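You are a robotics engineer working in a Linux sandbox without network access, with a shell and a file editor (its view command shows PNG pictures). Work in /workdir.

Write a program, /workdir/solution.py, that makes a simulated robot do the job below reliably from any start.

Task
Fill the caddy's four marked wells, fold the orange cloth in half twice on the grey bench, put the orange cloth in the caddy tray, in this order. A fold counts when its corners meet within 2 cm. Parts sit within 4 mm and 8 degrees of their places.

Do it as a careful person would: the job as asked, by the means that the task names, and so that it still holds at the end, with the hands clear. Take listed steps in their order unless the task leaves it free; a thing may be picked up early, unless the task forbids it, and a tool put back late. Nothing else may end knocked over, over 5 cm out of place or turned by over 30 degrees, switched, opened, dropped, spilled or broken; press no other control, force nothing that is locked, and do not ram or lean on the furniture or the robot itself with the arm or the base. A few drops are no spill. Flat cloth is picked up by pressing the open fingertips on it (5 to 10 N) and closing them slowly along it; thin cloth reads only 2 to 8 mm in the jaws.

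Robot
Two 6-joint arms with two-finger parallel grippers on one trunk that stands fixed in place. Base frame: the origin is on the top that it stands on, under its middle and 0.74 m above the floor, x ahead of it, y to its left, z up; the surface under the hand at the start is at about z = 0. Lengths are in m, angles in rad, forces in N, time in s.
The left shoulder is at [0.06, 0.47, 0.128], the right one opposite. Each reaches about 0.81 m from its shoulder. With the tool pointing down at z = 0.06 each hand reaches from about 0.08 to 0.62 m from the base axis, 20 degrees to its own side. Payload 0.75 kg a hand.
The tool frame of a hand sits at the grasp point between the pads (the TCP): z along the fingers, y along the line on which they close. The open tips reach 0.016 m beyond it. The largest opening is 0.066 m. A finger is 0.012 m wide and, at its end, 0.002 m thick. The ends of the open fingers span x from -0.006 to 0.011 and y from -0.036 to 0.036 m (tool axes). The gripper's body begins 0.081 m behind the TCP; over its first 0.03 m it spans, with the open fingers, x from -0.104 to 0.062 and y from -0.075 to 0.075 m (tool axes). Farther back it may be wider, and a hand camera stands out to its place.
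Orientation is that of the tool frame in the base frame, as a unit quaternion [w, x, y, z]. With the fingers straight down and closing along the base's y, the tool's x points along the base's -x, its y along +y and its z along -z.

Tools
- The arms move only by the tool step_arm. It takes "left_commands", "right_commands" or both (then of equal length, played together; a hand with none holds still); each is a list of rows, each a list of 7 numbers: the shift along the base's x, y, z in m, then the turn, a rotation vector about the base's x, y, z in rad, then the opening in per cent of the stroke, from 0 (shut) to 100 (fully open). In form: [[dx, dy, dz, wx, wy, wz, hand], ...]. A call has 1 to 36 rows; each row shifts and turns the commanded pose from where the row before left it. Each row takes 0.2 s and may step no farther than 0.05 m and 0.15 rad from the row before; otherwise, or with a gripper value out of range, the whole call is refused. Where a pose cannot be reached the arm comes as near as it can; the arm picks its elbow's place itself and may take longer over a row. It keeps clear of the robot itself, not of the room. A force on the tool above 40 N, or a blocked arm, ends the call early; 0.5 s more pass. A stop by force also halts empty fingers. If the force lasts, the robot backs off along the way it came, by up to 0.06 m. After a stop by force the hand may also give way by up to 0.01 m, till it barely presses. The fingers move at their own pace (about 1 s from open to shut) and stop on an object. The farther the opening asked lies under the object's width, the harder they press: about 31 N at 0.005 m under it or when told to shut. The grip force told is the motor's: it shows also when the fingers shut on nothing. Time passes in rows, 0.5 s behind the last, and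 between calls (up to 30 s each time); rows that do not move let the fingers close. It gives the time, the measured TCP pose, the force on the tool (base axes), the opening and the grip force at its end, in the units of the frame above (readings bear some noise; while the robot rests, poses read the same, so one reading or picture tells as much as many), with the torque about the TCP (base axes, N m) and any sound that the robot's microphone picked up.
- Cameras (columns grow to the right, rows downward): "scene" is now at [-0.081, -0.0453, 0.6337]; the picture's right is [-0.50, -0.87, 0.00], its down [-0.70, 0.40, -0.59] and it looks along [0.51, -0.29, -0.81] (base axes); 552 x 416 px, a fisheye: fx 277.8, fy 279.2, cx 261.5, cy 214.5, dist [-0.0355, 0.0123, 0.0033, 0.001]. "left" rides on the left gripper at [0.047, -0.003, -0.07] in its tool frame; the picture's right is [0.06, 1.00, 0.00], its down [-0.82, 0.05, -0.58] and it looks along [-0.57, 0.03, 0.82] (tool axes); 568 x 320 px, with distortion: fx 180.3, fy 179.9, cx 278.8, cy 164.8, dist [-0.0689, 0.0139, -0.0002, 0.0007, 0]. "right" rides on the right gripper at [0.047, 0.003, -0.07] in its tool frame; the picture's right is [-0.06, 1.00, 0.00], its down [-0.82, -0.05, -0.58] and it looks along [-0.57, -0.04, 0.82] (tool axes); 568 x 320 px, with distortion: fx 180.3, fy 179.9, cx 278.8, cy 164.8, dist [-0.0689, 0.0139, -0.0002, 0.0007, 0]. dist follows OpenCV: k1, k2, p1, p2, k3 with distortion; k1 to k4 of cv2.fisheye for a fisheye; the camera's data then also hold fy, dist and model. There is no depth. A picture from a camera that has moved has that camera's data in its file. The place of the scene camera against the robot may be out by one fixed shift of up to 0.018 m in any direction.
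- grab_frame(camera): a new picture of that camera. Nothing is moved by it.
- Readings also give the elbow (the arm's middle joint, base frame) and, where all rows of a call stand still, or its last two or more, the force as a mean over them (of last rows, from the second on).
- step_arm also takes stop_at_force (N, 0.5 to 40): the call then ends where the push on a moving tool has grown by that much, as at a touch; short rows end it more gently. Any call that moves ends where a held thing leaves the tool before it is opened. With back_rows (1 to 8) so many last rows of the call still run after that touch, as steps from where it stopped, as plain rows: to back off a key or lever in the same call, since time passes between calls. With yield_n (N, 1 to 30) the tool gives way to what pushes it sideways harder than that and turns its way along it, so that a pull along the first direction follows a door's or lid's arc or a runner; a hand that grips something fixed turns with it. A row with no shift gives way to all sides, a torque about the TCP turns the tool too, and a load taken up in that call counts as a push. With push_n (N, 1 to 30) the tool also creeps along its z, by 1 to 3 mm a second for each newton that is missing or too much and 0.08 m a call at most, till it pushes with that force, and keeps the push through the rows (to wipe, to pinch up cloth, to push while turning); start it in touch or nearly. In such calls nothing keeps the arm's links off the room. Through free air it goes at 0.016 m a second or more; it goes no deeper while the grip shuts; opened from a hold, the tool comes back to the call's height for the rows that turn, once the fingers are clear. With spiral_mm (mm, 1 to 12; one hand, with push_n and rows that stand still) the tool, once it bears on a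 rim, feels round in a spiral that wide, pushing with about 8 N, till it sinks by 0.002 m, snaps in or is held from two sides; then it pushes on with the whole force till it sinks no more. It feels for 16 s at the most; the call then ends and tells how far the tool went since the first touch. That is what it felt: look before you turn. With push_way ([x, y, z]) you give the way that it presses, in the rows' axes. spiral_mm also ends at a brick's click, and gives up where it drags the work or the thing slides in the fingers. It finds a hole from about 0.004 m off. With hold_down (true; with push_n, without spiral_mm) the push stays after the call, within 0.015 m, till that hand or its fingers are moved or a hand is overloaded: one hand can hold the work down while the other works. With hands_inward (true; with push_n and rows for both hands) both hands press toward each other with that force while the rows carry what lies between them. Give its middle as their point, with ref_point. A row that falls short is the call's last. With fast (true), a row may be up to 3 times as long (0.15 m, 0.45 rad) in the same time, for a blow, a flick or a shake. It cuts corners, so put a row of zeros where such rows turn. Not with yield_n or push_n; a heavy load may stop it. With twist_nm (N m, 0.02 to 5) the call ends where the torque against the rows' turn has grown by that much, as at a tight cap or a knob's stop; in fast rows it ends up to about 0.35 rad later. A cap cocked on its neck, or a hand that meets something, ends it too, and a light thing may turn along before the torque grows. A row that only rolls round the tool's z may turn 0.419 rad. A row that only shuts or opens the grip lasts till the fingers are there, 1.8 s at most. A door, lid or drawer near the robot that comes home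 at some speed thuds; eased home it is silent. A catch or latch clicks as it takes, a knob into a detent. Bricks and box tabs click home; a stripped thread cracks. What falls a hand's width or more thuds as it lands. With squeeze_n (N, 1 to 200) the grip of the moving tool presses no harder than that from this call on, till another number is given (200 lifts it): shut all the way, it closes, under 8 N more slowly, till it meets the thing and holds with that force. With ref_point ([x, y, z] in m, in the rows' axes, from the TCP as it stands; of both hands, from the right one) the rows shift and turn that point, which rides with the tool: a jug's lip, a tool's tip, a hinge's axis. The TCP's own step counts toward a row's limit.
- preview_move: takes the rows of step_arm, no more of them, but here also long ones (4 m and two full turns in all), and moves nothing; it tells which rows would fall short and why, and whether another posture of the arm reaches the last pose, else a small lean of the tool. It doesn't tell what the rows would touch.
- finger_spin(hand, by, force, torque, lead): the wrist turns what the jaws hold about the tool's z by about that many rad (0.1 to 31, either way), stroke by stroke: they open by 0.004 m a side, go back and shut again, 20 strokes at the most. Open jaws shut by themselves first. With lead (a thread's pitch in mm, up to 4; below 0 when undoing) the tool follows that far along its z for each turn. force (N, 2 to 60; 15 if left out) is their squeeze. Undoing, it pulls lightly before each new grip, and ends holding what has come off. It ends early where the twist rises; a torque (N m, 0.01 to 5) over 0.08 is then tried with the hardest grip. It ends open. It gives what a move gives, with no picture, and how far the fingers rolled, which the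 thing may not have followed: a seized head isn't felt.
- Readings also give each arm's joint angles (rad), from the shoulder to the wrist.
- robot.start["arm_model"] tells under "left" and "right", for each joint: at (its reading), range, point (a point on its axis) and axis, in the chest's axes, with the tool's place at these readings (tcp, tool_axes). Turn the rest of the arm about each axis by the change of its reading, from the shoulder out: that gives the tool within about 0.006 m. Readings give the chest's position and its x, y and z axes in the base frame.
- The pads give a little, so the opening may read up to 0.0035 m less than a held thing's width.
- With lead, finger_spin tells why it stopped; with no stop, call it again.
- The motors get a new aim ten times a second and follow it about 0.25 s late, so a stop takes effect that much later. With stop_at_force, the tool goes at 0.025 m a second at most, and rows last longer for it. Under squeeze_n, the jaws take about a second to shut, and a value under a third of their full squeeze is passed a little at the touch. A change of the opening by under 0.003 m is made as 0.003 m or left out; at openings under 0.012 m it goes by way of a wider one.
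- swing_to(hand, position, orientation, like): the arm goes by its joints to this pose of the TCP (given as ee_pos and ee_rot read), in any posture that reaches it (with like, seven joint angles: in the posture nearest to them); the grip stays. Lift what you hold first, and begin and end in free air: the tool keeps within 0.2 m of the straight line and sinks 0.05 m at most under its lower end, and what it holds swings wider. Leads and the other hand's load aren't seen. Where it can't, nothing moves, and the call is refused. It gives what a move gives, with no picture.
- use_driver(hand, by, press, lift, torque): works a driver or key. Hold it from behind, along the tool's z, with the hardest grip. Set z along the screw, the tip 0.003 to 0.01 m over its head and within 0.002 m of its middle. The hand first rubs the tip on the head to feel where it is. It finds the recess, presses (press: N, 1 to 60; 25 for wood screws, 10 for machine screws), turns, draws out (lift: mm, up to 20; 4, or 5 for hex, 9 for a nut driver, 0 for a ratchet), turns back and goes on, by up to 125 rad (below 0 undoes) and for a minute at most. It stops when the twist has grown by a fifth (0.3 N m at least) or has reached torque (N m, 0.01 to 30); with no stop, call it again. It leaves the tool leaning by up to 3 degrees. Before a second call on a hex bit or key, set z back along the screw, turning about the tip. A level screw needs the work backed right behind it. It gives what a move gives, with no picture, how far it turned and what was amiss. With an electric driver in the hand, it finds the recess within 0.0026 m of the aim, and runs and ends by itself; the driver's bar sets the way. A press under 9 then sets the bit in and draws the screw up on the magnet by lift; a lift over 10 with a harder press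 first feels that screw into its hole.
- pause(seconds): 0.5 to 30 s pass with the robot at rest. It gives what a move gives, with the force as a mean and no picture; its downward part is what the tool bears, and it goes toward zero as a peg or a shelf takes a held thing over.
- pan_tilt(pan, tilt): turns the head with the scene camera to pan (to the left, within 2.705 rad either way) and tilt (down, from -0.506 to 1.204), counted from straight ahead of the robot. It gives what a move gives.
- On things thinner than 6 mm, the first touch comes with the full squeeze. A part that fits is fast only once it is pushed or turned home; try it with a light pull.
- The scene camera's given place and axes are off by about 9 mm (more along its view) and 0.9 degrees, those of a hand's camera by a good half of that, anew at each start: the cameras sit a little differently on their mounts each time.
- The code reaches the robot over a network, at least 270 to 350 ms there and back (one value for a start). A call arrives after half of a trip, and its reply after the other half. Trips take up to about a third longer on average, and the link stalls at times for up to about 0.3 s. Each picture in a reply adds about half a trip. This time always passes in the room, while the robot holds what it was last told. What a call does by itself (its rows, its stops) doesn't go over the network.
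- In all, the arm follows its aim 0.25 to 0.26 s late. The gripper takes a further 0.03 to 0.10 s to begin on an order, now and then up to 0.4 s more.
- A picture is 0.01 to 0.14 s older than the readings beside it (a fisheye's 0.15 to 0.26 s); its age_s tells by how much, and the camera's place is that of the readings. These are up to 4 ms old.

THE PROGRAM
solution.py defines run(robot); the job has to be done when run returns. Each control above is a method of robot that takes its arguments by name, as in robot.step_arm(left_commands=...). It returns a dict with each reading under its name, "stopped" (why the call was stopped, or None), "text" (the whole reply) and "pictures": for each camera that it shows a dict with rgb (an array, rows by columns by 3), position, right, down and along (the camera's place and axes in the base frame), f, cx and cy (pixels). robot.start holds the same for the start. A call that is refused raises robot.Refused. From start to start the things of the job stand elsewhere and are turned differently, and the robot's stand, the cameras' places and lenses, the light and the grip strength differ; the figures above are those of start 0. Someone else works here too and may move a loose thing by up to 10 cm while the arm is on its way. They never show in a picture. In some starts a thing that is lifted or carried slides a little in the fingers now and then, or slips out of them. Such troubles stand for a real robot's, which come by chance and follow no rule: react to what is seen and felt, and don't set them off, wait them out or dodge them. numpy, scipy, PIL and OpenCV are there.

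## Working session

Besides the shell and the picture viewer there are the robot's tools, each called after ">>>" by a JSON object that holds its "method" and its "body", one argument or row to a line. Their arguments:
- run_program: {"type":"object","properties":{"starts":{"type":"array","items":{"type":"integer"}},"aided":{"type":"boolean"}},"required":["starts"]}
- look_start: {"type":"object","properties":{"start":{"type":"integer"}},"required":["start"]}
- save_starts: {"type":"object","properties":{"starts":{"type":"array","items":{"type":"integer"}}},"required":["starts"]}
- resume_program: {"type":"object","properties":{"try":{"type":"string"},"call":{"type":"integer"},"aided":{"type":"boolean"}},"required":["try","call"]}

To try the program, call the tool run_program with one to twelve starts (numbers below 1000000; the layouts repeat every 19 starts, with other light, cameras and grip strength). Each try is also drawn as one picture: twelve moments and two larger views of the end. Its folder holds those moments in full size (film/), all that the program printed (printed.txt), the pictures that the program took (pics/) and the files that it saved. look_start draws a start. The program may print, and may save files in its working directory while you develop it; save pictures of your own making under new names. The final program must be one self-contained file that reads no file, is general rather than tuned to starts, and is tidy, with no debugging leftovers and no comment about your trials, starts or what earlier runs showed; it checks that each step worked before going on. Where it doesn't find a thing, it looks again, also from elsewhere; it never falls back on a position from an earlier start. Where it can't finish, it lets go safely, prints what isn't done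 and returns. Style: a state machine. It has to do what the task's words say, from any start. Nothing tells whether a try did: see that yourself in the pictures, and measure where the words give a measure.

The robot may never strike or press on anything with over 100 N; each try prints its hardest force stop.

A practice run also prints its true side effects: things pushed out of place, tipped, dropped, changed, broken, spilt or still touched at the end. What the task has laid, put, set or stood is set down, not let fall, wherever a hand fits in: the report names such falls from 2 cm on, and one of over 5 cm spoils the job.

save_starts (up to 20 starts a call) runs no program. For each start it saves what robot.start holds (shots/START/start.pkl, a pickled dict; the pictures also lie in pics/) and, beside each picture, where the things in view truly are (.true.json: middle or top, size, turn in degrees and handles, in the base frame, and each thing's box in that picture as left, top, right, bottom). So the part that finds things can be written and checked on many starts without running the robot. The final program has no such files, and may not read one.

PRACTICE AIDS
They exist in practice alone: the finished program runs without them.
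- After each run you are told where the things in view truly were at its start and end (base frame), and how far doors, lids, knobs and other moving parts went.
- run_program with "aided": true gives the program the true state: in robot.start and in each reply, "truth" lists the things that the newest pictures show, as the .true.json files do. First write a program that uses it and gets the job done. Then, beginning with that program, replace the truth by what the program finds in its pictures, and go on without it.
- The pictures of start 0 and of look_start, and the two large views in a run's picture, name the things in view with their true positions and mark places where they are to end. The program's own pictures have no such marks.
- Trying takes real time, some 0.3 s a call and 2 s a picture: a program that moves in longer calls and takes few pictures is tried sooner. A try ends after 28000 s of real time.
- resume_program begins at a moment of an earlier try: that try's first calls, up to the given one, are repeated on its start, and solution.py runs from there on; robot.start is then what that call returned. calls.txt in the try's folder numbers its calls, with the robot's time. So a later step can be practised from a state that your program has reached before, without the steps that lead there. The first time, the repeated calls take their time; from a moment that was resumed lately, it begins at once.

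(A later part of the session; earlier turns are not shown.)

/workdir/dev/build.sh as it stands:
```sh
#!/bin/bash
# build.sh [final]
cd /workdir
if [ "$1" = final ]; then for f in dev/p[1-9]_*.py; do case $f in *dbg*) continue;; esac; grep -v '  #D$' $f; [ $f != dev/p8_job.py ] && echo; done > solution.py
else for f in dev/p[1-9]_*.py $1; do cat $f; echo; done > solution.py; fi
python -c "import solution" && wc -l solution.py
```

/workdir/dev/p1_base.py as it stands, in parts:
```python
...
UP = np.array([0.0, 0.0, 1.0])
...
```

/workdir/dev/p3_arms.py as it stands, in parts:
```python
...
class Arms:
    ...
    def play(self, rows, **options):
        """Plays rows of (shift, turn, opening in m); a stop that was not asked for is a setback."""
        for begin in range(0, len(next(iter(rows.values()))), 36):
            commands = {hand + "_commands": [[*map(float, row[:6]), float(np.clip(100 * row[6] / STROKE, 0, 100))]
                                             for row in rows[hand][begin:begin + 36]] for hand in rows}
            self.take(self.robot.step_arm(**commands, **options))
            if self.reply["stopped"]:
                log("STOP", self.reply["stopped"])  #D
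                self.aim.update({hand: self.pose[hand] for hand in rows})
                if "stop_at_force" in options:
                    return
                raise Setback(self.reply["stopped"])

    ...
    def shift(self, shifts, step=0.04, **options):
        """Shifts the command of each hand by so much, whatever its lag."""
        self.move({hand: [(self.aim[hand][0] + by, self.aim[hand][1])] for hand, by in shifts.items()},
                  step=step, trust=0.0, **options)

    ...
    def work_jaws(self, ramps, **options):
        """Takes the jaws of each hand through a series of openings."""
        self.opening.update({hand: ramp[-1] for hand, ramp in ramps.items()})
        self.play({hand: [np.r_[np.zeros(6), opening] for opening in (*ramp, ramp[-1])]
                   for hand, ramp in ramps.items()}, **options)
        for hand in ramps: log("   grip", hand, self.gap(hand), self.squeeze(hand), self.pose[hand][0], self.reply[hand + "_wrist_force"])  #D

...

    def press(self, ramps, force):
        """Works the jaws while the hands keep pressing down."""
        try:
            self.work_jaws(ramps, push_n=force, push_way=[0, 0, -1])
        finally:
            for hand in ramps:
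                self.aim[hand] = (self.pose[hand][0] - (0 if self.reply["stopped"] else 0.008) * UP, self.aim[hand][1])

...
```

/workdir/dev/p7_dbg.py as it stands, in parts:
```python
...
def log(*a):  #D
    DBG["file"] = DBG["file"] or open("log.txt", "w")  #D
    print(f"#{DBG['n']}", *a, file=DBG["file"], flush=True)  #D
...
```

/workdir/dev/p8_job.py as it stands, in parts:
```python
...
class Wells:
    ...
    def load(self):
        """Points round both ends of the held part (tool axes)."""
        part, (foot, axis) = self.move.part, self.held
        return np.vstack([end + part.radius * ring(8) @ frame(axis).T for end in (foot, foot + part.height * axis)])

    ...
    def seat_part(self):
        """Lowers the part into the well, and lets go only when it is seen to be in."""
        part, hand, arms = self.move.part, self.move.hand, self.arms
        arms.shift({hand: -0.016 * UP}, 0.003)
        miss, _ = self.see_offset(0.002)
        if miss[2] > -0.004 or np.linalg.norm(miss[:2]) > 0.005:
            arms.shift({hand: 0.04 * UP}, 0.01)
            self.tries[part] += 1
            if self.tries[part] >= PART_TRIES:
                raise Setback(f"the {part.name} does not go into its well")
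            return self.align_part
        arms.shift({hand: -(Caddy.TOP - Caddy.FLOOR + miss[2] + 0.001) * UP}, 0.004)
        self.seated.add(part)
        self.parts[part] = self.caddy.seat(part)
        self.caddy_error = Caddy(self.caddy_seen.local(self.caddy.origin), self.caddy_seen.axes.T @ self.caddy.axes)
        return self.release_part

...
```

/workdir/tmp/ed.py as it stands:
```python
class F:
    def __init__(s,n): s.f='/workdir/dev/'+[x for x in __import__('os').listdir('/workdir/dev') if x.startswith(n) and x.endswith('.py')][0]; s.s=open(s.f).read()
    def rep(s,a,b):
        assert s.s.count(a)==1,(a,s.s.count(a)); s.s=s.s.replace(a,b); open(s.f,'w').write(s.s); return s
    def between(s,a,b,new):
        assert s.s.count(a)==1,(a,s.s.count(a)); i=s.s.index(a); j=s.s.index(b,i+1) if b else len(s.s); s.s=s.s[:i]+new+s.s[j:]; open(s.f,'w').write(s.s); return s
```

```bash
cd /workdir; python - <<'E'
import pickle,numpy as np
np.set_printoptions(precision=1,suppress=True,linewidth=200)
f=open('/workdir/runs/019_start2/data.pkl','rb'); last=None
for i in range(120):
    d=pickle.load(f); r=d['r']
    if d['name']=='step_arm':
        q=np.array(r['right_joint angles'] if 'right_joint angles' in r else r['right_joint_angles']); p=np.array(r['right_ee_pos'])
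        if 62<=d['n']<=106 and 'right_commands' in d['k']:
            c=np.array(d['k']['right_commands'])
            print(d['n'],len(c),'cmd',1000*c[:,:3].sum(0),'got',1000*(p-last[1]),'dq',1000*(q-last[0]),'F',r['right_wrist_force'])
        last=(q,p)
print(q.round(2).tolist(),p.round(3).tolist(), r['right_ee_rot'])
E
```

```text
62 2 cmd [-1.  -0.3  6.1] got [ 0.5  1.  17.7] dq [  32.   37.    0. -153. -146.  220.  148.] F [-7.5, -4.4, -1.1]
63 6 cmd [ -1.2  -2.  -19.9] got [  1.2  -2.6 -14.9] dq [ -4.  10.   0.  36.   2. -54. -14.] F [-0.9, -0.7, 2.5]
64 6 cmd [-3.2  0.1 -9.6] got [ -3.1   0.9 -10.6] dq [  5.   9.   0.  26.   5. -34.   2.] F [1.2, 0.1, 3.0]
65 7 cmd [-0.1 -0.9  1. ] got [-0.6 -1.4  1.8] dq [-1. -5.  0.  0.  0.  7. -9.] F [0.0, -0.4, 3.9]
67 1 cmd [ 0.8  2.  12.6] got [-2.7  1.1  7.9] dq [  1.   5.   0. -40.  -4.  74.  14.] F [-7.4, -4.3, -0.9]
68 6 cmd [ 3.9  1.  -8.9] got [ 7.1  2.8 -4.8] dq [ -1.  22.   0. -19.  -1. -16.   2.] F [-0.6, 0.2, 2.9]
69 6 cmd [-3.6 -1.9 -4.1] got [-4.1 -2.9 -3.8] dq [  0. -10.   0.  30.   0. -19.  -3.] F [0.9, 0.3, 3.6]
70 7 cmd [ 0.3  1.  -0.3] got [ 0.8  1.4 -0.6] dq [ 1.  5.  0. -5.  0.  0.  3.] F [0.5, -0.2, 4.0]
72 6 cmd [  0.   0. -16.] got [ 3.2  2.4 -6.4] dq [  0.   9.   0.  17.   8. -49. -12.] F [2.4, 0.1, 13.2]
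74 4 cmd [ 0.  0. 40.] got [-6.4 -3.3 14.3] dq [  2. -11.   0. -49. -14. 117.  24.] F [1.4, 1.3, -5.2]
76 6 cmd [ 4.3  2.  -7.8] got [7.8 2.4 8.5] dq [ -5.  -3.   0. -19.   0. -11.  -1.] F [1.3, 1.1, 3.9]
77 6 cmd [ -4.8  -1.4 -16.1] got [ -5.3  -0.8 -15.7] dq [  5.   5.   0.  51.   6. -54.  -7.] F [1.6, 0.2, 3.9]
78 7 cmd [ 0.5 -0.6 -0.4] got [ 1.9 -0.9 -1.7] dq [-5.  4.  0.  0.  3. -8. -9.] F [1.3, 0.3, 2.4]
80 7 cmd [-1.9 -0.   2. ] got [-2.1  0.3  4.4] dq [  3. -11.   0.  -2.   0.  14.   3.] F [0.7, -0.8, 3.6]
81 7 cmd [ 0.5 -0.8 -3.4] got [ 0.5 -0.3 -5.1] dq [  0.   9.   0.   7.   0. -13.  -5.] F [-0.7, -0.7, 2.6]
82 7 cmd [-0.1 -0.4  1.7] got [-1.  -1.7  2.7] dq [ -1. -11.   0.   5.  -3.   2.   7.] F [1.0, 0.8, 3.9]
84 7 cmd [ 0.8  1.7 -0.3] got [ 0.3  2.5 -0.3] dq [  3.   7.   0. -10.   0.   7.   5.] F [1.1, 0.1, 3.9]
85 7 cmd [ 0.7 -0.9 -0.6] got [ 1.  -1.6  0.1] dq [-3. -1.  0.  3.  0. -5. -7.] F [0.8, 0.5, 4.3]
86 7 cmd [-0.5  0.6 -0.7] got [ 0.4  1.1 -1.5] dq [ 1.  7.  0. -5. -2.  3.  7.] F [0.5, 1.3, 3.5]
88 6 cmd [  0.   0. -16.] got [ 3.3  2.8 -6. ] dq [  0.   7.   0.  15.  12. -50. -19.] F [1.8, 0.8, 13.3]
90 4 cmd [ 0.  0. 40.] got [-6.3 -3.7 12.9] dq [  0.  -7.   0. -45. -14. 111.  23.] F [2.7, 0.6, -6.3]
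92 1 cmd [2.7 0.5 7.1] got [1.1 1.4 8.2] dq [ -1. -16.   0.  -2.   9.  -3.  -9.] F [2.9, 1.7, -4.1]
93 6 cmd [  2.2  -0.6 -14. ] got [ 7.1 -1.  -0.7] dq [-11.  -4.   0.  14.   7. -47. -14.] F [-4.2, -1.5, 0.5]
94 6 cmd [ -6.8  -0.6 -13.5] got [ -6.9   0.6 -11.5] dq [ 11.  -5.   0.  49.   3. -51.   0.] F [-0.4, 0.2, 2.8]
95 7 cmd [ 0.  -1.3 -2. ] got [ 0.1 -0.9 -1.1] dq [-2.  0.  0.  4.  4. -3. -7.] F [2.4, 1.2, 3.3]
97 1 cmd [ 1.2 -0.3 12.4] got [-2.1 -0.3  7.7] dq [  0.   5.   0. -40.  -7.  75.  12.] F [-8.4, -4.4, -0.3]
98 6 cmd [ 3.9  0.3 -8.6] got [ 7.  -0.7 -4.5] dq [-11.  21.   0. -16.   3.  -7.  -3.] F [1.7, -0.3, 3.8]
99 6 cmd [-3.3  0.9 -4.1] got [-2.3  1.1 -3.2] dq [  7.   0.   0.  12.  -5. -13.   2.] F [1.0, -0.7, 3.1]
100 7 cmd [-1.1 -0.  -0.9] got [-2.5  0.1 -1.4] dq [ 4. -3.  0. 11.  2. -6.  0.] F [1.0, 0.0, 4.0]
102 7 cmd [1.7 0.6 1.8] got [2.5 0.1 1.5] dq [ -4.   2.   0. -11.   0.   3.  -4.] F [0.8, 0.4, 3.8]
103 7 cmd [-1.1 -0.1 -1. ] got [-0.8  0.1 -0.3] dq [ 2.  0.  0.  4. -4.  0.  5.] F [-0.3, 0.2, 3.3]
105 6 cmd [  0.   0. -16.] got [ 2.5  3.1 -7.3] dq [  2.   8.   0.  17.  11. -51.  -8.] F [1.3, 1.4, 12.9]
[0.55, 0.28, 0.0, 1.69, 0.2, 0.94, -0.54] [0.439, -0.199, 0.094] [0.118, -0.47, 0.87, 0.089]
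```

```bash
cd /workdir; grep -n stop_at_force dev/p*.py; python - <<'E'
exec(open('/workdir/tmp/ed.py').read())
F('p3').rep('''                if "stop_at_force" in options:''','''                if "spiral_mm" in options:''')
F('p3').rep('''    def press(self, ramps, force):
        """Works the jaws while the hands keep pressing down."""
        try:
            self.work_jaws(ramps, push_n=force, push_way=[0, 0, -1])''','''    def press(self, ramps, force, **options):
        """Works the jaws while the hands keep pressing down."""
        try:
            self.work_jaws(ramps, push_n=force, push_way=[0, 0, -1], **options)''')
F('p8').rep('''        arms.shift({hand: -0.016 * UP}, 0.003)
''','''        if self.tries[part] % 2:
            arms.shift({hand: -0.016 * UP}, 0.003)
        else:
            arms.press({hand: [0.0] * 3}, 6, spiral_mm=5)
            log("SPIRAL", arms.reply["text"][:300])  #D
''').rep('"""Lowers the part into the well, and lets go only when it is seen to be in."""','"""Lowers the part into the well, every other time feeling for it, and lets go only when it is seen to be in."""')
E
dev/build.sh dev/x_fold.py
```

```text
dev/p3_arms.py:47:                if "stop_at_force" in options:
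1813 solution.py
```

>>> {"method": "run_program", "body": {
  "starts": [0,1,2,4,5,6,9,10,11,12,16,18],
  "aided": true
}}

```text
start 0: the program ran to its end; ended at 602 s after 306 calls; force stops 0; side effects: none; picture: runs/021_start0/film.png
truly, at the start (base frame, m): teal caddy middle [0.366, -0.29, 0.014], turned 100.0 degrees; small spray bottle middle [0.309, -0.127, 0.05], turned 103.0 degrees; lens brush middle [0.147, -0.05, 0.048], turned -56.0 degrees; swab tube middle [0.412, -0.039, 0.04], turned 85.0 degrees; air duster can middle [0.234, -0.057, 0.05], turned -129.0 degrees; orange cloth middle [0.376, 0.066, 0.02], its own corners [[0.321, 0.141, 0.009], [0.358, 0.075, 0.003], [0.33, 0.041, 0.01], [0.476, 0.121, 0.001]], 26% lying open; grey bench top [0.341, -0.125, 0.0], turned -90.0 degrees; caddy tray top [0.393, -0.285, 0.004], turned 100.0 degrees; grey panel meter middle [0.406, -0.46, 0.021], turned -90.0 degrees; white panel meter middle [0.326, -0.46, 0.021], turned -90.0 degrees; black panel meter middle [0.246, -0.46, 0.021], turned -90.0 degrees; red mushroom head middle [0.364, -0.538, 0.013], turned -90.0 degrees; black pointer knob middle [0.298, -0.538, 0.01], turned -90.0 degrees; yellow stop collar middle [0.441, -0.543, 0.005], turned -90.0 degrees; blue pointer knob middle [0.237, -0.538, 0.01], turned -90.0 degrees; yellow patch lead middle [0.326, 0.334, 0.003]
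truly, at the end (base frame, m): teal caddy middle [0.366, -0.29, 0.014], turned 100.0 degrees; small spray bottle middle [0.283, -0.379, 0.054], turned 116.0 degrees; lens brush middle [0.273, -0.332, 0.052], turned -58.0 degrees; swab tube middle [0.267, -0.285, 0.044], turned 39.0 degrees; air duster can middle [0.257, -0.235, 0.054], turned 167.0 degrees; orange cloth middle [0.385, -0.257, 0.017], its own corners [[0.319, -0.138, 0.005], [0.335, -0.353, 0.011], [0.375, -0.283, 0.044], [0.319, -0.139, 0.008]], 36% lying open; grey bench top [0.341, -0.125, 0.0], turned -90.0 degrees; caddy tray top [0.393, -0.285, 0.004], turned 100.0 degrees; black panel meter middle [0.246, -0.46, 0.021], turned -90.0 degrees; white panel meter middle [0.326, -0.46, 0.021], turned -90.0 degrees; blue pointer knob middle [0.237, -0.538, 0.01], turned -90.0 degrees; purple network plug middle [0.217, 0.469, 0.007], turned 0.0 degrees; black pointer knob middle [0.298, -0.538, 0.01], turned -90.0 degrees; purple network plug middle [0.259, 0.469, 0.007], turned 0.0 degrees; green network plug middle [0.217, 0.551, 0.007], turned 180.0 degrees; green network plug middle [0.259, 0.551, 0.007], turned 180.0 degrees

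start 1: the program ran to its end; ended at 505 s after 239 calls; force stops 0; side effects: none; picture: runs/021_start1/film.png
truly, at the start (base frame, m): teal caddy middle [0.331, -0.209, 0.014], turned -90.0 degrees; small spray bottle middle [0.506, -0.073, 0.05], turned 97.0 degrees; lens brush middle [0.165, 0.079, 0.048], turned -91.0 degrees; swab tube middle [0.363, 0.021, 0.04], turned -113.0 degrees; air duster can middle [0.18, -0.006, 0.05], turned 16.0 degrees; orange cloth middle [0.342, 0.165, 0.018], its own corners [[0.298, 0.245, 0.008], [0.333, 0.169, 0.001], [0.292, 0.124, 0.022], [0.395, 0.254, 0.001]], 27% lying open; grey bench top [0.341, -0.025, 0.0], turned -90.0 degrees; caddy tray top [0.303, -0.209, 0.004], turned -90.0 degrees; white panel meter middle [0.326, -0.36, 0.021], turned -90.0 degrees; black panel meter middle [0.246, -0.36, 0.021], turned -90.0 degrees; grey panel meter middle [0.406, -0.36, 0.021], turned -90.0 degrees; red mushroom head middle [0.364, -0.438, 0.013], turned -90.0 degrees; black pointer knob middle [0.298, -0.438, 0.01], turned -90.0 degrees; blue pointer knob middle [0.237, -0.438, 0.01], turned -90.0 degrees; yellow stop collar middle [0.441, -0.443, 0.005], turned -90.0 degrees; yellow patch lead middle [0.326, 0.434, 0.003]
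truly, at the end (base frame, m): teal caddy middle [0.331, -0.209, 0.014], turned -90.0 degrees; small spray bottle middle [0.43, -0.135, 0.054], turned 132.0 degrees; lens brush middle [0.428, -0.184, 0.052], turned -42.0 degrees; swab tube middle [0.428, -0.231, 0.044], turned -162.0 degrees; air duster can middle [0.428, -0.282, 0.054], turned 1.0 degrees; orange cloth middle [0.289, 0.142, 0.002], its own corners [[0.226, -0.041, 0.001], [0.114, 0.2, 0.001], [0.351, 0.327, 0.008], [0.471, 0.079, 0.003]], 98% lying open; grey bench top [0.341, -0.025, 0.0], turned -90.0 degrees; caddy tray top [0.303, -0.209, 0.004], turned -90.0 degrees; blue pointer knob middle [0.237, -0.438, 0.01], turned -90.0 degrees; black panel meter middle [0.246, -0.36, 0.021], turned -90.0 degrees; black pointer knob middle [0.298, -0.438, 0.01], turned -90.0 degrees; white panel meter middle [0.326, -0.36, 0.021], turned -90.0 degrees; red mushroom head middle [0.364, -0.438, 0.013], turned -90.0 degrees; grey panel meter middle [0.406, -0.36, 0.021], turned -90.0 degrees; purple patch lead middle [0.233, 0.434, 0.003]

start 2: the program ran to its end; ended at 556 s after 265 calls; force stops 0; side effects: none; picture: runs/021_start2/film.png
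truly, at the start (base frame, m): teal caddy middle [0.348, -0.215, 0.014], turned -91.0 degrees; small spray bottle middle [0.213, 0.121, 0.05], turned -128.0 degrees; lens brush middle [0.494, -0.028, 0.048], turned 159.0 degrees; swab tube middle [0.298, -0.034, 0.04], turned 46.0 degrees; air duster can middle [0.218, -0.021, 0.05], turned -30.0 degrees; orange cloth middle [0.363, 0.215, 0.019], its own corners [[0.291, 0.273, 0.012], [0.35, 0.22, 0.001], [0.323, 0.176, 0.025], [0.419, 0.305, 0.001]], 29% lying open; grey bench top [0.341, -0.025, 0.0], turned -90.0 degrees; caddy tray top [0.321, -0.214, 0.004], turned -91.0 degrees; white panel meter middle [0.326, -0.36, 0.021], turned -90.0 degrees; black panel meter middle [0.246, -0.36, 0.021], turned -90.0 degrees; grey panel meter middle [0.406, -0.36, 0.021], turned -90.0 degrees; yellow patch lead middle [0.325, 0.434, 0.003]; red mushroom head middle [0.364, -0.438, 0.013], turned -90.0 degrees; black pointer knob middle [0.298, -0.438, 0.01], turned -90.0 degrees; purple patch lead middle [0.237, 0.434, 0.003]; blue pointer knob middle [0.237, -0.438, 0.01], turned -90.0 degrees
truly, at the end (base frame, m): teal caddy middle [0.348, -0.215, 0.014], turned -91.0 degrees; small spray bottle middle [0.448, -0.141, 0.054], turned -132.0 degrees; lens brush middle [0.447, -0.191, 0.052], turned 156.0 degrees; swab tube middle [0.447, -0.236, 0.044], turned 26.0 degrees; air duster can middle [0.445, -0.288, 0.054], turned -42.0 degrees; orange cloth middle [0.227, 0.163, 0.007], its own corners [[0.124, 0.315, 0.012], [0.111, 0.141, 0.002], [0.27, -0.01, 0.004], [0.341, 0.212, 0.001]], 69% lying open; grey bench top [0.341, -0.025, 0.0], turned -90.0 degrees; caddy tray top [0.321, -0.214, 0.004], turned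 -91.0 degrees; blue pointer knob middle [0.237, -0.438, 0.01], turned -90.0 degrees; black panel meter middle [0.246, -0.36, 0.021], turned -90.0 degrees; black pointer knob middle [0.298, -0.438, 0.01], turned -90.0 degrees; white panel meter middle [0.326, -0.36, 0.021], turned -90.0 degrees; red mushroom head middle [0.364, -0.438, 0.013], turned -90.0 degrees; grey panel meter middle [0.406, -0.36, 0.021], turned -90.0 degrees; yellow stop collar middle [0.441, -0.443, 0.005], turned -90.0 degrees

start 4: the program ran to its end; ended at 394 s after 221 calls; force stops 0; side effects: none; picture: runs/021_start4/film.png
truly, at the start (base frame, m): teal caddy middle [0.451, -0.165, 0.014], turned -95.0 degrees; small spray bottle middle [0.354, 0.017, 0.05], turned -80.0 degrees; lens brush middle [0.122, 0.057, 0.048], turned -86.0 degrees; swab tube middle [0.27, -0.082, 0.04], turned 108.0 degrees; air duster can middle [0.193, -0.052, 0.05], turned -31.0 degrees; orange cloth middle [0.366, 0.173, 0.019], its own corners [[0.302, 0.259, 0.037], [0.348, 0.176, 0.001], [0.317, 0.125, 0.022], [0.415, 0.273, 0.001]], 30% lying open; grey bench top [0.341, -0.025, 0.0], turned -90.0 degrees; caddy tray top [0.423, -0.163, 0.004], turned -95.0 degrees; white panel meter middle [0.326, -0.36, 0.021], turned -90.0 degrees; black panel meter middle [0.246, -0.36, 0.021], turned -90.0 degrees; grey panel meter middle [0.406, -0.36, 0.021], turned -90.0 degrees; yellow patch lead middle [0.326, 0.434, 0.003]; red mushroom head middle [0.364, -0.438, 0.013], turned -90.0 degrees; black pointer knob middle [0.298, -0.438, 0.01], turned -90.0 degrees; purple patch lead middle [0.238, 0.434, 0.003]; blue pointer knob middle [0.237, -0.438, 0.01], turned -90.0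 degrees
truly, at the end (base frame, m): teal caddy middle [0.451, -0.165, 0.014], turned -95.0 degrees; small spray bottle middle [0.556, -0.099, 0.054], turned -102.0 degrees; lens brush middle [0.55, -0.149, 0.052], turned -148.0 degrees; swab tube middle [0.548, -0.193, 0.044], turned 54.0 degrees; air duster can middle [0.543, -0.245, 0.054], turned -44.0 degrees; orange cloth middle [0.264, 0.132, 0.006], its own corners [[0.441, 0.193, 0.005], [0.236, 0.19, 0.003], [0.179, 0.187, 0.015], [0.299, -0.044, 0.001]], 70% lying open; grey bench top [0.341, -0.025, 0.0], turned -90.0 degrees; caddy tray top [0.423, -0.162, 0.004], turned -95.0 degrees; blue pointer knob middle [0.237, -0.438, 0.01], turned -90.0 degrees; purple network plug middle [0.217, 0.569, 0.007], turned 0.0 degrees; purple patch lead middle [0.238, 0.434, 0.003]; black pointer knob middle [0.298, -0.438, 0.01], turned -90.0 degrees; purple network plug middle [0.259, 0.569, 0.007], turned 0.0 degrees; black panel meter middle [0.246, -0.36, 0.021], turned -90.0 degrees; yellow network plug middle [0.305, 0.569, 0.007], turned 0.0 degrees; red mushroom head middle [0.364, -0.438, 0.013], turned -90.0 degrees

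start 5: the program ran to its end; ended at 620 s after 291 calls; force stops 0; side effects: none; picture: runs/021_start5/film.png
truly, at the start (base frame, m): teal caddy middle [0.449, -0.206, 0.014], turned -92.0 degrees; small spray bottle middle [0.387, -0.007, 0.05], turned 25.0 degrees; lens brush middle [0.494, -0.052, 0.048], turned 148.0 degrees; swab tube middle [0.448, 0.084, 0.04], turned 126.0 degrees; air duster can middle [0.182, -0.18, 0.05], turned -43.0 degrees; orange cloth middle [0.29, 0.153, 0.018], its own corners [[0.251, 0.25, 0.025], [0.272, 0.165, 0.001], [0.245, 0.1, 0.018], [0.325, 0.253, 0.001]], 28% lying open; grey bench top [0.341, -0.025, 0.0], turned -90.0 degrees; caddy tray top [0.422, -0.205, 0.004], turned -92.0 degrees; white panel meter middle [0.326, -0.36, 0.021], turned -90.0 degrees; black panel meter middle [0.246, -0.36, 0.021], turned -90.0 degrees; grey panel meter middle [0.406, -0.36, 0.021], turned -90.0 degrees; black pointer knob middle [0.298, -0.438, 0.01], turned -90.0 degrees; red mushroom head middle [0.364, -0.438, 0.013], turned -90.0 degrees; blue pointer knob middle [0.237, -0.438, 0.01], turned -90.0 degrees; yellow patch lead middle [0.325, 0.434, 0.003]; purple patch lead middle [0.237, 0.434, 0.003]
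truly, at the end (base frame, m): teal caddy middle [0.448, -0.206, 0.014], turned -93.0 degrees; small spray bottle middle [0.55, -0.136, 0.054], turned -8.0 degrees; lens brush middle [0.547, -0.185, 0.052], turned 167.0 degrees; swab tube middle [0.546, -0.233, 0.044], turned 102.0 degrees; air duster can middle [0.543, -0.283, 0.054], turned -56.0 degrees; orange cloth middle [0.271, 0.17, 0.003], its own corners [[0.292, 0.361, 0.009], [0.126, 0.156, 0.004], [0.232, -0.019, 0.006], [0.442, 0.144, 0.021]], 89% lying open; grey bench top [0.341, -0.025, 0.0], turned -90.0 degrees; caddy tray top [0.42, -0.205, 0.004], turned -93.0 degrees; blue pointer knob middle [0.237, -0.438, 0.01], turned -90.0 degrees; black panel meter middle [0.246, -0.36, 0.021], turned -90.0 degrees; black pointer knob middle [0.298, -0.438, 0.01], turned -90.0 degrees; white panel meter middle [0.326, -0.36, 0.021], turned -90.0 degrees; red mushroom head middle [0.364, -0.438, 0.013], turned -90.0 degrees; grey panel meter middle [0.406, -0.36, 0.021], turned -90.0 degrees; purple patch lead middle [0.237, 0.434, 0.003]

start 6: the program ran to its end; ended at 479 s after 238 calls; force stops 0; side effects: none; picture: runs/021_start6/film.png
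truly, at the start (base frame, m): teal caddy middle [0.351, -0.202, 0.014], turned -87.0 degrees; small spray bottle middle [0.246, 0.113, 0.05], turned -42.0 degrees; lens brush middle [0.192, -0.036, 0.048], turned 141.0 degrees; swab tube middle [0.257, 0.042, 0.04], turned 126.0 degrees; air duster can middle [0.351, -0.013, 0.05], turned -143.0 degrees; orange cloth middle [0.371, 0.163, 0.02], its own corners [[0.313, 0.24, 0.009], [0.35, 0.162, 0.001], [0.325, 0.119, 0.01], [0.447, 0.228, 0.001]], 27% lying open; grey bench top [0.341, -0.025, 0.0], turned -90.0 degrees; caddy tray top [0.323, -0.204, 0.004], turned -87.0 degrees; grey panel meter middle [0.406, -0.36, 0.021], turned -90.0 degrees; white panel meter middle [0.326, -0.36, 0.021], turned -90.0 degrees; black panel meter middle [0.246, -0.36, 0.021], turned -90.0 degrees; red mushroom head middle [0.364, -0.438, 0.013], turned -90.0 degrees; black pointer knob middle [0.298, -0.438, 0.01], turned -90.0 degrees; yellow stop collar middle [0.441, -0.443, 0.005], turned -90.0 degrees; blue pointer knob middle [0.237, -0.438, 0.01], turned -90.0 degrees; yellow patch lead middle [0.326, 0.434, 0.003]
truly, at the end (base frame, m): teal caddy middle [0.351, -0.202, 0.014], turned -87.0 degrees; small spray bottle middle [0.445, -0.124, 0.054], turned -83.0 degrees; lens brush middle [0.447, -0.173, 0.052], turned 140.0 degrees; swab tube middle [0.451, -0.218, 0.044], turned 115.0 degrees; air duster can middle [0.452, -0.27, 0.054], turned -139.0 degrees; orange cloth middle [0.283, 0.111, 0.005], its own corners [[0.42, 0.146, 0.001], [0.324, 0.208, 0.001], [0.1, 0.139, 0.001], [0.239, -0.034, 0.007]], 77% lying open; grey bench top [0.341, -0.025, 0.0], turned -90.0 degrees; caddy tray top [0.323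, -0.204, 0.004], turned -87.0 degrees; blue pointer knob middle [0.237, -0.438, 0.01], turned -90.0 degrees; purple patch lead middle [0.238, 0.434, 0.003]; purple network plug middle [0.217, 0.569, 0.007], turned 0.0 degrees; black pointer knob middle [0.298, -0.438, 0.01], turned -90.0 degrees; purple network plug middle [0.259, 0.569, 0.007], turned 0.0 degrees; black panel meter middle [0.246, -0.36, 0.021], turned -90.0 degrees; yellow network plug middle [0.305, 0.569, 0.007], turned 0.0 degrees; white panel meter middle [0.326, -0.36, 0.021], turned -90.0 degrees

start 9: the program ran to its end; ended at 624 s after 300 calls; force stops 0; side effects: none; picture: runs/021_start9/film.png
truly, at the start (base frame, m): teal caddy middle [0.327, -0.187, 0.014], turned -86.0 degrees; small spray bottle middle [0.492, -0.134, 0.05], turned 58.0 degrees; lens brush middle [0.098, -0.083, 0.048], turned -86.0 degrees; swab tube middle [0.178, 0.065, 0.04], turned 120.0 degrees; air duster can middle [0.498, -0.023, 0.05], turned -6.0 degrees; orange cloth middle [0.371, 0.208, 0.02], its own corners [[0.322, 0.284, 0.006], [0.36, 0.205, 0.001], [0.314, 0.182, 0.006], [0.446, 0.281, 0.001]], 24% lying open; grey bench top [0.341, -0.025, 0.0], turned -90.0 degrees; caddy tray top [0.299, -0.188, 0.004], turned -86.0 degrees; white panel meter middle [0.326, -0.36, 0.021], turned -90.0 degrees; black panel meter middle [0.246, -0.36, 0.021], turned -90.0 degrees; grey panel meter middle [0.406, -0.36, 0.021], turned -90.0 degrees; red mushroom head middle [0.364, -0.438, 0.013], turned -90.0 degrees; black pointer knob middle [0.298, -0.438, 0.01], turned -90.0 degrees; blue pointer knob middle [0.237, -0.438, 0.01], turned -90.0 degrees; yellow stop collar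 middle [0.441, -0.443, 0.005], turned -90.0 degrees; yellow patch lead middle [0.326, 0.434, 0.003]
truly, at the end (base frame, m): teal caddy middle [0.324, -0.186, 0.014], turned -86.0 degrees; small spray bottle middle [0.418, -0.105, 0.054], turned 42.0 degrees; lens brush middle [0.422, -0.155, 0.052], turned -107.0 degrees; swab tube middle [0.424, -0.201, 0.044], turned 104.0 degrees; air duster can middle [0.428, -0.253, 0.054], turned 27.0 degrees; orange cloth middle [0.41, 0.138, 0.006], its own corners [[0.537, 0.01, 0.017], [0.284, 0.0, 0.005], [0.301, 0.273, 0.002], [0.513, 0.278, 0.022]], 83% lying open; grey bench top [0.341, -0.025, 0.0], turned -90.0 degrees; caddy tray top [0.297, -0.188, 0.004], turned -86.0 degrees; blue pointer knob middle [0.237, -0.438, 0.01], turned -90.0 degrees; black pointer knob middle [0.298, -0.438, 0.01], turned -90.0 degrees; purple network plug middle [0.217, 0.569, 0.007], turned 0.0 degrees; purple network plug middle [0.259, 0.569, 0.007], turned 0.0 degrees; purple patch lead middle [0.238, 0.434, 0.003]; black panel meter middle [0.246, -0.36, 0.021], turned -90.0 degrees; red mushroom head middle [0.364, -0.438, 0.013], turned -90.0 degrees; yellow network plug middle [0.305, 0.569, 0.007], turned 0.0 degrees

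start 10: the program ran to its end; ended at 354 s after 182 calls; force stops 0; side effects: none; picture: runs/021_start10/film.png
truly, at the start (base frame, m): teal caddy middle [0.433, -0.151, 0.014], turned 77.0 degrees; small spray bottle middle [0.457, 0.091, 0.05], turned 85.0 degrees; lens brush middle [0.229, -0.024, 0.048], turned 118.0 degrees; swab tube middle [0.326, 0.013, 0.04], turned 76.0 degrees; air duster can middle [0.192, 0.044, 0.05], turned -169.0 degrees; orange cloth middle [0.395, 0.181, 0.017], its own corners [[0.3, 0.232, 0.005], [0.365, 0.179, 0.001], [0.414, 0.127, 0.039], [0.449, 0.285, 0.001]], 33% lying open; grey bench top [0.341, -0.025, 0.0], turned -90.0 degrees; caddy tray top [0.459, -0.157, 0.004], turned 77.0 degrees; white panel meter middle [0.326, -0.36, 0.021], turned -90.0 degrees; grey panel meter middle [0.406, -0.36, 0.021], turned -90.0 degrees; black panel meter middle [0.246, -0.36, 0.021], turned -90.0 degrees; red mushroom head middle [0.364, -0.438, 0.013], turned -90.0 degrees; black pointer knob middle [0.298, -0.438, 0.01], turned -90.0 degrees; blue pointer knob middle [0.237, -0.438, 0.01], turned -90.0 degrees; yellow stop collar middle [0.441, -0.443, 0.005], turned -90.0 degrees; yellow patch lead middle [0.325, 0.434, 0.003]
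truly, at the end (base frame, m): teal caddy middle [0.432, -0.158, 0.014], turned 79.0 degrees; small spray bottle middle [0.321, -0.211, 0.054], turned 59.0 degrees; lens brush middle [0.33, -0.163, 0.052], turned 100.0 degrees; swab tube middle [0.339, -0.117, 0.044], turned 127.0 degrees; air duster can middle [0.35, -0.067, 0.054], turned 171.0 degrees; orange cloth middle [0.295, 0.183, 0.004], its own corners [[0.488, 0.147, 0.001], [0.302, 0.278, 0.001], [0.132, 0.255, 0.001], [0.246, 0.013, 0.001]], 82% lying open; grey bench top [0.341, -0.025, 0.0], turned -90.0 degrees; caddy tray top [0.459, -0.163, 0.004], turned 79.0 degrees; blue pointer knob middle [0.237, -0.438, 0.01], turned -90.0 degrees; black panel meter middle [0.246, -0.36, 0.021], turned -90.0 degrees; black pointer knob middle [0.298, -0.438, 0.01], turned -90.0 degrees; white panel meter middle [0.326, -0.36, 0.021], turned -90.0 degrees; red mushroom head middle [0.364, -0.438, 0.013], turned -90.0 degrees; grey panel meter middle [0.406, -0.36, 0.021], turned -90.0 degrees; purple patch lead middle [0.237, 0.434, 0.003]

start 11: the program ran to its end; ended at 536 s after 249 calls; force stops 0; side effects: none; picture: runs/021_start11/film.png
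truly, at the start (base frame, m): teal caddy middle [0.283, -0.191, 0.014], turned -82.0 degrees; small spray bottle middle [0.184, 0.095, 0.05], turned -57.0 degrees; lens brush middle [0.475, 0.086, 0.048], turned -14.0 degrees; swab tube middle [0.483, -0.113, 0.04], turned -50.0 degrees; air duster can middle [0.363, -0.024, 0.05], turned -63.0 degrees; orange cloth middle [0.363, 0.191, 0.02], its own corners [[0.298, 0.259, 0.015], [0.345, 0.192, 0.001], [0.309, 0.155, 0.001], [0.442, 0.245, 0.001]], 24% lying open; grey bench top [0.341, -0.025, 0.0], turned -90.0 degrees; caddy tray top [0.256, -0.195, 0.004], turned -82.0 degrees; white panel meter middle [0.326, -0.36, 0.021], turned -90.0 degrees; black panel meter middle [0.246, -0.36, 0.021], turned -90.0 degrees; grey panel meter middle [0.406, -0.36, 0.021], turned -90.0 degrees; black pointer knob middle [0.298, -0.438, 0.01], turned -90.0 degrees; red mushroom head middle [0.364, -0.438, 0.013], turned -90.0 degrees; yellow patch lead middle [0.325, 0.434, 0.003]; blue pointer knob middle [0.237, -0.438, 0.01], turned -90.0 degrees; purple patch lead middle [0.237, 0.434, 0.003]
truly, at the end (base frame, m): teal caddy middle [0.282, -0.192, 0.014], turned -82.0 degrees; small spray bottle middle [0.37, -0.105, 0.054], turned -97.0 degrees; lens brush middle [0.377, -0.155, 0.052], turned -20.0 degrees; swab tube middle [0.383, -0.198, 0.044], turned 7.0 degrees; air duster can middle [0.389, -0.25, 0.054], turned 6.0 degrees; orange cloth middle [0.305, 0.165, 0.003], its own corners [[0.237, -0.012, 0.008], [0.131, 0.226, 0.001], [0.314, 0.274, 0.001], [0.489, 0.103, 0.002]], 87% lying open; grey bench top [0.341, -0.025, 0.0], turned -90.0 degrees; caddy tray top [0.255, -0.195, 0.004], turned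 -82.0 degrees; blue pointer knob middle [0.237, -0.438, 0.01], turned -90.0 degrees; black panel meter middle [0.246, -0.36, 0.021], turned -90.0 degrees; black pointer knob middle [0.298, -0.438, 0.01], turned -90.0 degrees; white panel meter middle [0.326, -0.36, 0.021], turned -90.0 degrees; red mushroom head middle [0.364, -0.438, 0.013], turned -90.0 degrees; grey panel meter middle [0.406, -0.36, 0.021], turned -90.0 degrees; yellow stop collar middle [0.441, -0.443, 0.005], turned -90.0 degrees; purple patch lead middle [0.237, 0.434, 0.003]

start 12: the program ran to its end; ended at 528 s after 268 calls; force stops 0; side effects: none; picture: runs/021_start12/film.png
truly, at the start (base frame, m): teal caddy middle [0.333, -0.15, 0.014], turned -88.0 degrees; small spray bottle middle [0.425, 0.03, 0.05], turned 118.0 degrees; lens brush middle [0.367, 0.043, 0.048], turned 144.0 degrees; swab tube middle [0.267, 0.153, 0.04], turned 179.0 degrees; air duster can middle [0.295, 0.084, 0.05], turned 105.0 degrees; orange cloth middle [0.363, 0.211, 0.019], its own corners [[0.293, 0.271, 0.013], [0.349, 0.213, 0.001], [0.311, 0.169, 0.011], [0.437, 0.275, 0.003]], 24% lying open; grey bench top [0.341, 0.025, 0.0], turned -90.0 degrees; caddy tray top [0.305, -0.151, 0.004], turned -88.0 degrees; black panel meter middle [0.246, -0.31, 0.021], turned -90.0 degrees; white panel meter middle [0.326, -0.31, 0.021], turned -90.0 degrees; grey panel meter middle [0.406, -0.31, 0.021], turned -90.0 degrees; yellow patch lead middle [0.325, 0.484, 0.003]; purple patch lead middle [0.237, 0.484, 0.003]; black pointer knob middle [0.298, -0.388, 0.01], turned -90.0 degrees; blue pointer knob middle [0.237, -0.388, 0.01], turned -90.0 degrees; red mushroom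 head middle [0.364, -0.388, 0.013], turned -90.0 degrees
truly, at the end (base frame, m): teal caddy middle [0.333, -0.15, 0.014], turned -88.0 degrees; small spray bottle middle [0.429, -0.073, 0.054], turned 85.0 degrees; lens brush middle [0.43, -0.123, 0.052], turned 166.0 degrees; swab tube middle [0.433, -0.167, 0.044], turned 145.0 degrees; air duster can middle [0.435, -0.22, 0.054], turned 113.0 degrees; orange cloth middle [0.289, 0.189, 0.006], its own corners [[0.441, 0.135, 0.006], [0.345, 0.07, 0.001], [0.113, 0.182, 0.005], [0.207, 0.274, 0.01]], 60% lying open; grey bench top [0.341, 0.025, 0.0], turned -90.0 degrees; caddy tray top [0.306, -0.151, 0.004], turned -88.0 degrees; purple patch lead middle [0.237, 0.484, 0.003]; yellow patch lead middle [0.314, 0.485, 0.003]; purple network plug middle [0.217, 0.62, 0.007], turned 0.0 degrees; blue pointer knob middle [0.237, -0.388, 0.01], turned -90.0 degrees; purple network plug middle [0.259, 0.62, 0.007], turned 0.0 degrees; black pointer knob middle [0.298, -0.388, 0.01], turned -90.0 degrees; yellow network plug middle [0.305, 0.62, 0.007], turned 0.0 degrees; red mushroom head middle [0.364, -0.388, 0.013], turned -90.0 degrees

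start 16: the program ran to its end; ended at 475 s after 246 calls; force stops 0; side effects: none; picture: runs/021_start16/film.png
truly, at the start (base frame, m): teal caddy middle [0.321, -0.179, 0.014], turned -85.0 degrees; small spray bottle middle [0.227, 0.073, 0.05], turned 87.0 degrees; lens brush middle [0.358, -0.008, 0.048], turned -159.0 degrees; swab tube middle [0.427, -0.011, 0.04], turned 175.0 degrees; air duster can middle [0.141, -0.033, 0.05], turned -3.0 degrees; orange cloth middle [0.388, 0.184, 0.019], its own corners [[0.3, 0.239, 0.022], [0.367, 0.189, 0.001], [0.359, 0.126, 0.012], [0.447, 0.275, 0.001]], 29% lying open; grey bench top [0.341, -0.025, 0.0], turned -90.0 degrees; caddy tray top [0.294, -0.181, 0.004], turned -85.0 degrees; grey panel meter middle [0.406, -0.36, 0.021], turned -90.0 degrees; white panel meter middle [0.326, -0.36, 0.021], turned -90.0 degrees; black panel meter middle [0.246, -0.36, 0.021], turned -90.0 degrees; red mushroom head middle [0.364, -0.438, 0.013], turned -90.0 degrees; black pointer knob middle [0.298, -0.438, 0.01], turned -90.0 degrees; yellow stop collar middle [0.441, -0.443, 0.005], turned -90.0 degrees; blue pointer knob middle [0.237, -0.438, 0.01], turned -90.0 degrees; yellow patch lead middle [0.326, 0.434, 0.003]
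truly, at the end (base frame, m): teal caddy middle [0.321, -0.179, 0.014], turned -85.0 degrees; small spray bottle middle [0.414, -0.096, 0.054], turned 37.0 degrees; lens brush middle [0.417, -0.146, 0.052], turned -127.0 degrees; swab tube middle [0.421, -0.192, 0.044], turned -130.0 degrees; air duster can middle [0.426, -0.243, 0.054], turned -17.0 degrees; orange cloth middle [0.494, 0.18, 0.008], its own corners [[0.605, 0.147, 0.015], [0.393, 0.062, 0.001], [0.532, 0.298, 0.004], [0.464, 0.323, 0.001]], 46% lying open; grey bench top [0.341, -0.025, 0.0], turned -90.0 degrees; caddy tray top [0.294, -0.181, 0.004], turned -85.0 degrees; purple network plug middle [0.217, 0.569, 0.007], turned 0.0 degrees; purple network plug middle [0.259, 0.569, 0.007], turned 0.0 degrees; blue pointer knob middle [0.237, -0.438, 0.01], turned -90.0 degrees; purple patch lead middle [0.238, 0.434, 0.003]; black pointer knob middle [0.298, -0.438, 0.01], turned -90.0 degrees; yellow network plug middle [0.305, 0.569, 0.007], turned 0.0 degrees; black panel meter middle [0.246, -0.36, 0.021], turned -90.0 degrees; red mushroom head middle [0.364, -0.438, 0.013], turned -90.0 degrees

start 18: the program ran to its end; ended at 548 s after 280 calls; force stops 1, the hardest at 40 N; side effects: none; picture: runs/021_start18/film.png
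truly, at the start (base frame, m): teal caddy middle [0.418, -0.303, 0.014], turned -83.0 degrees; small spray bottle middle [0.182, -0.139, 0.05], turned -121.0 degrees; lens brush middle [0.274, -0.12, 0.048], turned -148.0 degrees; swab tube middle [0.417, -0.109, 0.04], turned 39.0 degrees; air duster can middle [0.213, -0.027, 0.05], turned -125.0 degrees; orange cloth middle [0.394, 0.078, 0.018], its own corners [[0.297, 0.093, 0.021], [0.359, 0.062, 0.003], [0.386, 0.014, 0.01], [0.4, 0.172, 0.001]], 29% lying open; grey bench top [0.341, -0.125, 0.0], turned -90.0 degrees; caddy tray top [0.39, -0.306, 0.004], turned -83.0 degrees; white panel meter middle [0.326, -0.46, 0.021], turned -90.0 degrees; grey panel meter middle [0.406, -0.46, 0.021], turned -90.0 degrees; black panel meter middle [0.246, -0.46, 0.021], turned -90.0 degrees; yellow patch lead middle [0.326, 0.334, 0.003]; purple patch lead middle [0.238, 0.334, 0.003]; red mushroom head middle [0.364, -0.538, 0.013], turned -90.0 degrees; black pointer knob middle [0.298, -0.538, 0.01], turned -90.0 degrees; blue pointer knob middle [0.237, -0.538, 0.01], turned -90.0 degrees
truly, at the end (base frame, m): teal caddy middle [0.418, -0.303, 0.014], turned -83.0 degrees; small spray bottle middle [0.507, -0.217, 0.054], turned -160.0 degrees; lens brush middle [0.513, -0.266, 0.052], turned -124.0 degrees; swab tube middle [0.518, -0.311, 0.044], turned 60.0 degrees; air duster can middle [0.524, -0.364, 0.054], turned -123.0 degrees; orange cloth middle [0.359, -0.264, 0.02], its own corners [[0.268, -0.211, 0.007], [0.293, -0.136, 0.001], [0.293, -0.281, 0.034], [0.374, -0.338, 0.018]], 35% lying open; grey bench top [0.341, -0.125, 0.0], turned -90.0 degrees; caddy tray top [0.39, -0.306, 0.004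], turned -83.0 degrees; black panel meter middle [0.246, -0.46, 0.021], turned -90.0 degrees; white panel meter middle [0.326, -0.46, 0.021], turned -90.0 degrees; purple network plug middle [0.217, 0.47, 0.007], turned 0.0 degrees; blue pointer knob middle [0.237, -0.538, 0.01], turned -90.0 degrees; purple network plug middle [0.259, 0.47, 0.007], turned 0.0 degrees; black pointer knob middle [0.298, -0.538, 0.01], turned -90.0 degrees; green network plug middle [0.217, 0.551, 0.007], turned -180.0 degrees; green network plug middle [0.259, 0.551, 0.007], turned -180.0 degrees
```

```bash
cd /workdir; for s in 0 1 2 4 5 6 9 10 11 12 16 18; do echo -n "s$s: "; grep -E "T survey|DRAG|TURN|PINCH|SETBACK|LAID|FOLD|SPIRAL|nosight" runs/021_start$s/log.txt | sed -E 's/^#[0-9]+ //; s/T survey ([0-9.]+).*/\1/; s/DRAG.*/D/; s/TURN ([-0-9]+).*/Turn\1/; s/^PINCH (.)[a-z]* ([0-9.]+).*/\1\2/; s/T LAID (-?1) (..)[a-z]* \[([^]]*)\].*/[\1\2 \3]/; s/SETBACK (.{22}).*/!\1/; s/SPIRAL.*/SP/' | tr -s ' ' | tr '\n' ' '; echo; grep -A8 Traceback runs/021_start$s/printed.txt | tail -3; done; grep -h -A3 SPIRAL runs/021_start*/log.txt | grep -E "SPIRAL|OFFSET" | cut -c1-330 | head
```

```text
s0: 0.26 D 0.31 D 0.73 Turn-124 0.69 Turn-120 0.64 D 0.91 l0.0015 r0.0019 [1fa 236 224 277] [-1fa 247 240 275] [1sw 236 219 277] [-1sl 261 258 278] [1sl 194 192 277] [-1sw 260 259 278] [1sw 247 226 278] [1fa 248 226 278] [1sl 250 218 277] 0.87 l0.0012 r0.0019 [1sw 237 216 271] [1fa 248 247 277] T FOLD1 0.5 0.018 [ 262 -122 6] [243 153 4] [242 156 2] [ 254 -120 1] EDGEPINCH left 0 0.0031 5.8 T FOLD2 0.22 0.042 [ 257 -112 2] [ 256 -109 19] [292 -34 16] [ 255 -109 1] EDGEPINCH right 0 0.0047 30.5 
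s1: 0.27 D 0.39 D 0.54 Turn-172 0.51 D 0.58 l0.002 r0.0034 [1fa 265 226 273] [-1fa 263 170 229] [1sw 266 225 273] [-1sl 266 239 273] [1sl 266 182 251] [-1sw 262 224 270] [1sw 265 214 251] [1fa 265 221 272] [1sl 264 225 273] 0.93 l0.0027 r0.0 0.89 Turn97 !the arm fell short of  !the arm fell short of  !the arm fell short of  !the arm fell short of  
s2: 0.29 D 0.28 D 0.55 Turn-123 0.55 l0.0026 r0.0032 [1fa 235 94 179] [-1fa 250 161 262] [1sw 200 128 240] [-1sl 250 262 276] [1sl 229 245 277] [-1sw 238 263 221] [1sw 232 245 277] [1fa 232 246 276] [1sl 233 257 275] 0.95 l0.0022 r0.0028 [1sw 202 211 244] [1fa 208 211 246] [1sl 216 212 248] 0.94 Turn99 0.8 Turn119 !the arm fell short of  !the arm fell short of  !the arm fell short of  !the arm fell short of  
s4: 0.3 D 0.37 D 0.61 D 0.64 D 0.65 D 0.65 D 0.67 D 0.7 
s5: SP 0.28 D 0.67 D 0.91 l0.0026 r0.0084 [1fa 228 220 275] [-1fa 195 165 268] [1sw 219 213 277] [-1sl 252 221 274] [1sl 219 219 277] [-1sw 253 217 274] [1sw 215 218 277] [1fa 215 217 277] [1sl 216 221 277] 0.83 l0.0014 r0.002 [1sw 152 249 230] [1fa 238 243 272] [1sl 242 249 274] 0.91 l0.002 r0.0006 0.93 D 0.97 Turn56 !the arm fell short of  !the arm fell short of  !the arm fell short of  !the arm fell short of  
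s6: 0.27 D 0.27 D 0.5 Turn-113 0.49 l0.0014 r0.0031 [1fa 144 67 150] [-1fa 248 54 193] [1sw 179 97 224] [-1sl 253 79 117] [1sl 225 77 249] [-1sw 259 66 200] 0.75 Turn-102 0.58 D 0.75 D 0.77 
s9: 0.24 D 0.27 D 0.71 Turn-136 0.58 D 0.75 l0.0025 r0.0022 [1fa 197 231 252] [-1fa 249 205 266] [1sw 239 235 276] [-1sl 263 241 275] [1sl 250 235 276] [-1sw 264 240 274] [1sw 251 232 275] [1fa 249 232 275] [1sl 249 232 275] 0.95 l0.0013 r0.0025 [1sw 248 171 265] [1fa 250 200 271] [1sl 256 207 272] 0.93 l0.0025 r0.0027 [1sw 213 159 234] [1fa 235 229 276] [1sl 202 229 273] 0.83 
s10: SP 0.36 D 0.39 D 0.96 Turn134 !the arm fell short of  !the arm fell short of  !the arm fell short of  !the arm fell short of  
s11: SP 0.24 D 0.27 D 0.61 Turn-131 0.62 l0.0016 r0.0019 [1fa 218 245 125] [-1fa 257 187 266] [1sw 230 245 180] [-1sl 256 261 275] [1sl 232 243 190] [-1sw 257 263 276] [1sw 221 239 183] [1fa 233 241 190] [1sl 211 241 195] 0.81 Turn86 !the arm fell short of  !the arm fell short of  !the arm fell short of  !the arm fell short of  
s12: SP SP 0.24 D 0.26 D 0.57 Turn-131 0.55 l0.0017 r0.0024 [1fa 248 216 190] [-1fa 270 187 261] [1sw 245 207 186] !the arm fell short of  0.28 D 0.28 D 0.59 D 0.6 
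s16: 0.29 D 0.31 D 0.56 Turn-132 0.57 l0.0019 r0.0 0.56 l0.0019 r0.0034 [1fa 244 221 272] [-1fa 244 219 272] [1sw 245 207 234] 0.88 D 0.93 D 0.46 
s18: 0.29 D 0.33 D nosight !stopped in row 5 (left 0.33 D 0.46 D 0.8 l0.0018 r0.0015 [1fa 201 250 249] [-1fa 260 240 274] [1sw 192 261 158] [-1sl 259 261 276] [1sl 240 262 273] [-1sw 260 261 275] [1sw 245 261 274] [1fa 245 261 273] [1sl 246 261 273] T FOLD1 0.5 0.019 [234 -89 19] [ 243 -102 1] [255 170 9] [270 169 3] EDGEPINCH left 0 0.0029 4.1 T FOLD2 0.26 0.034 [236 -75 14] [245 -85 1] [232 60 1] [298 -60 6] EDGEPINCH right 0 0.0029 28.0 
#121 SPIRAL t: 237.9
#76 SPIRAL t: 158.3
#107 SPIRAL t: 203.9
#125 SPIRAL t: 234.1
#99 SPIRAL t: 193.8
```

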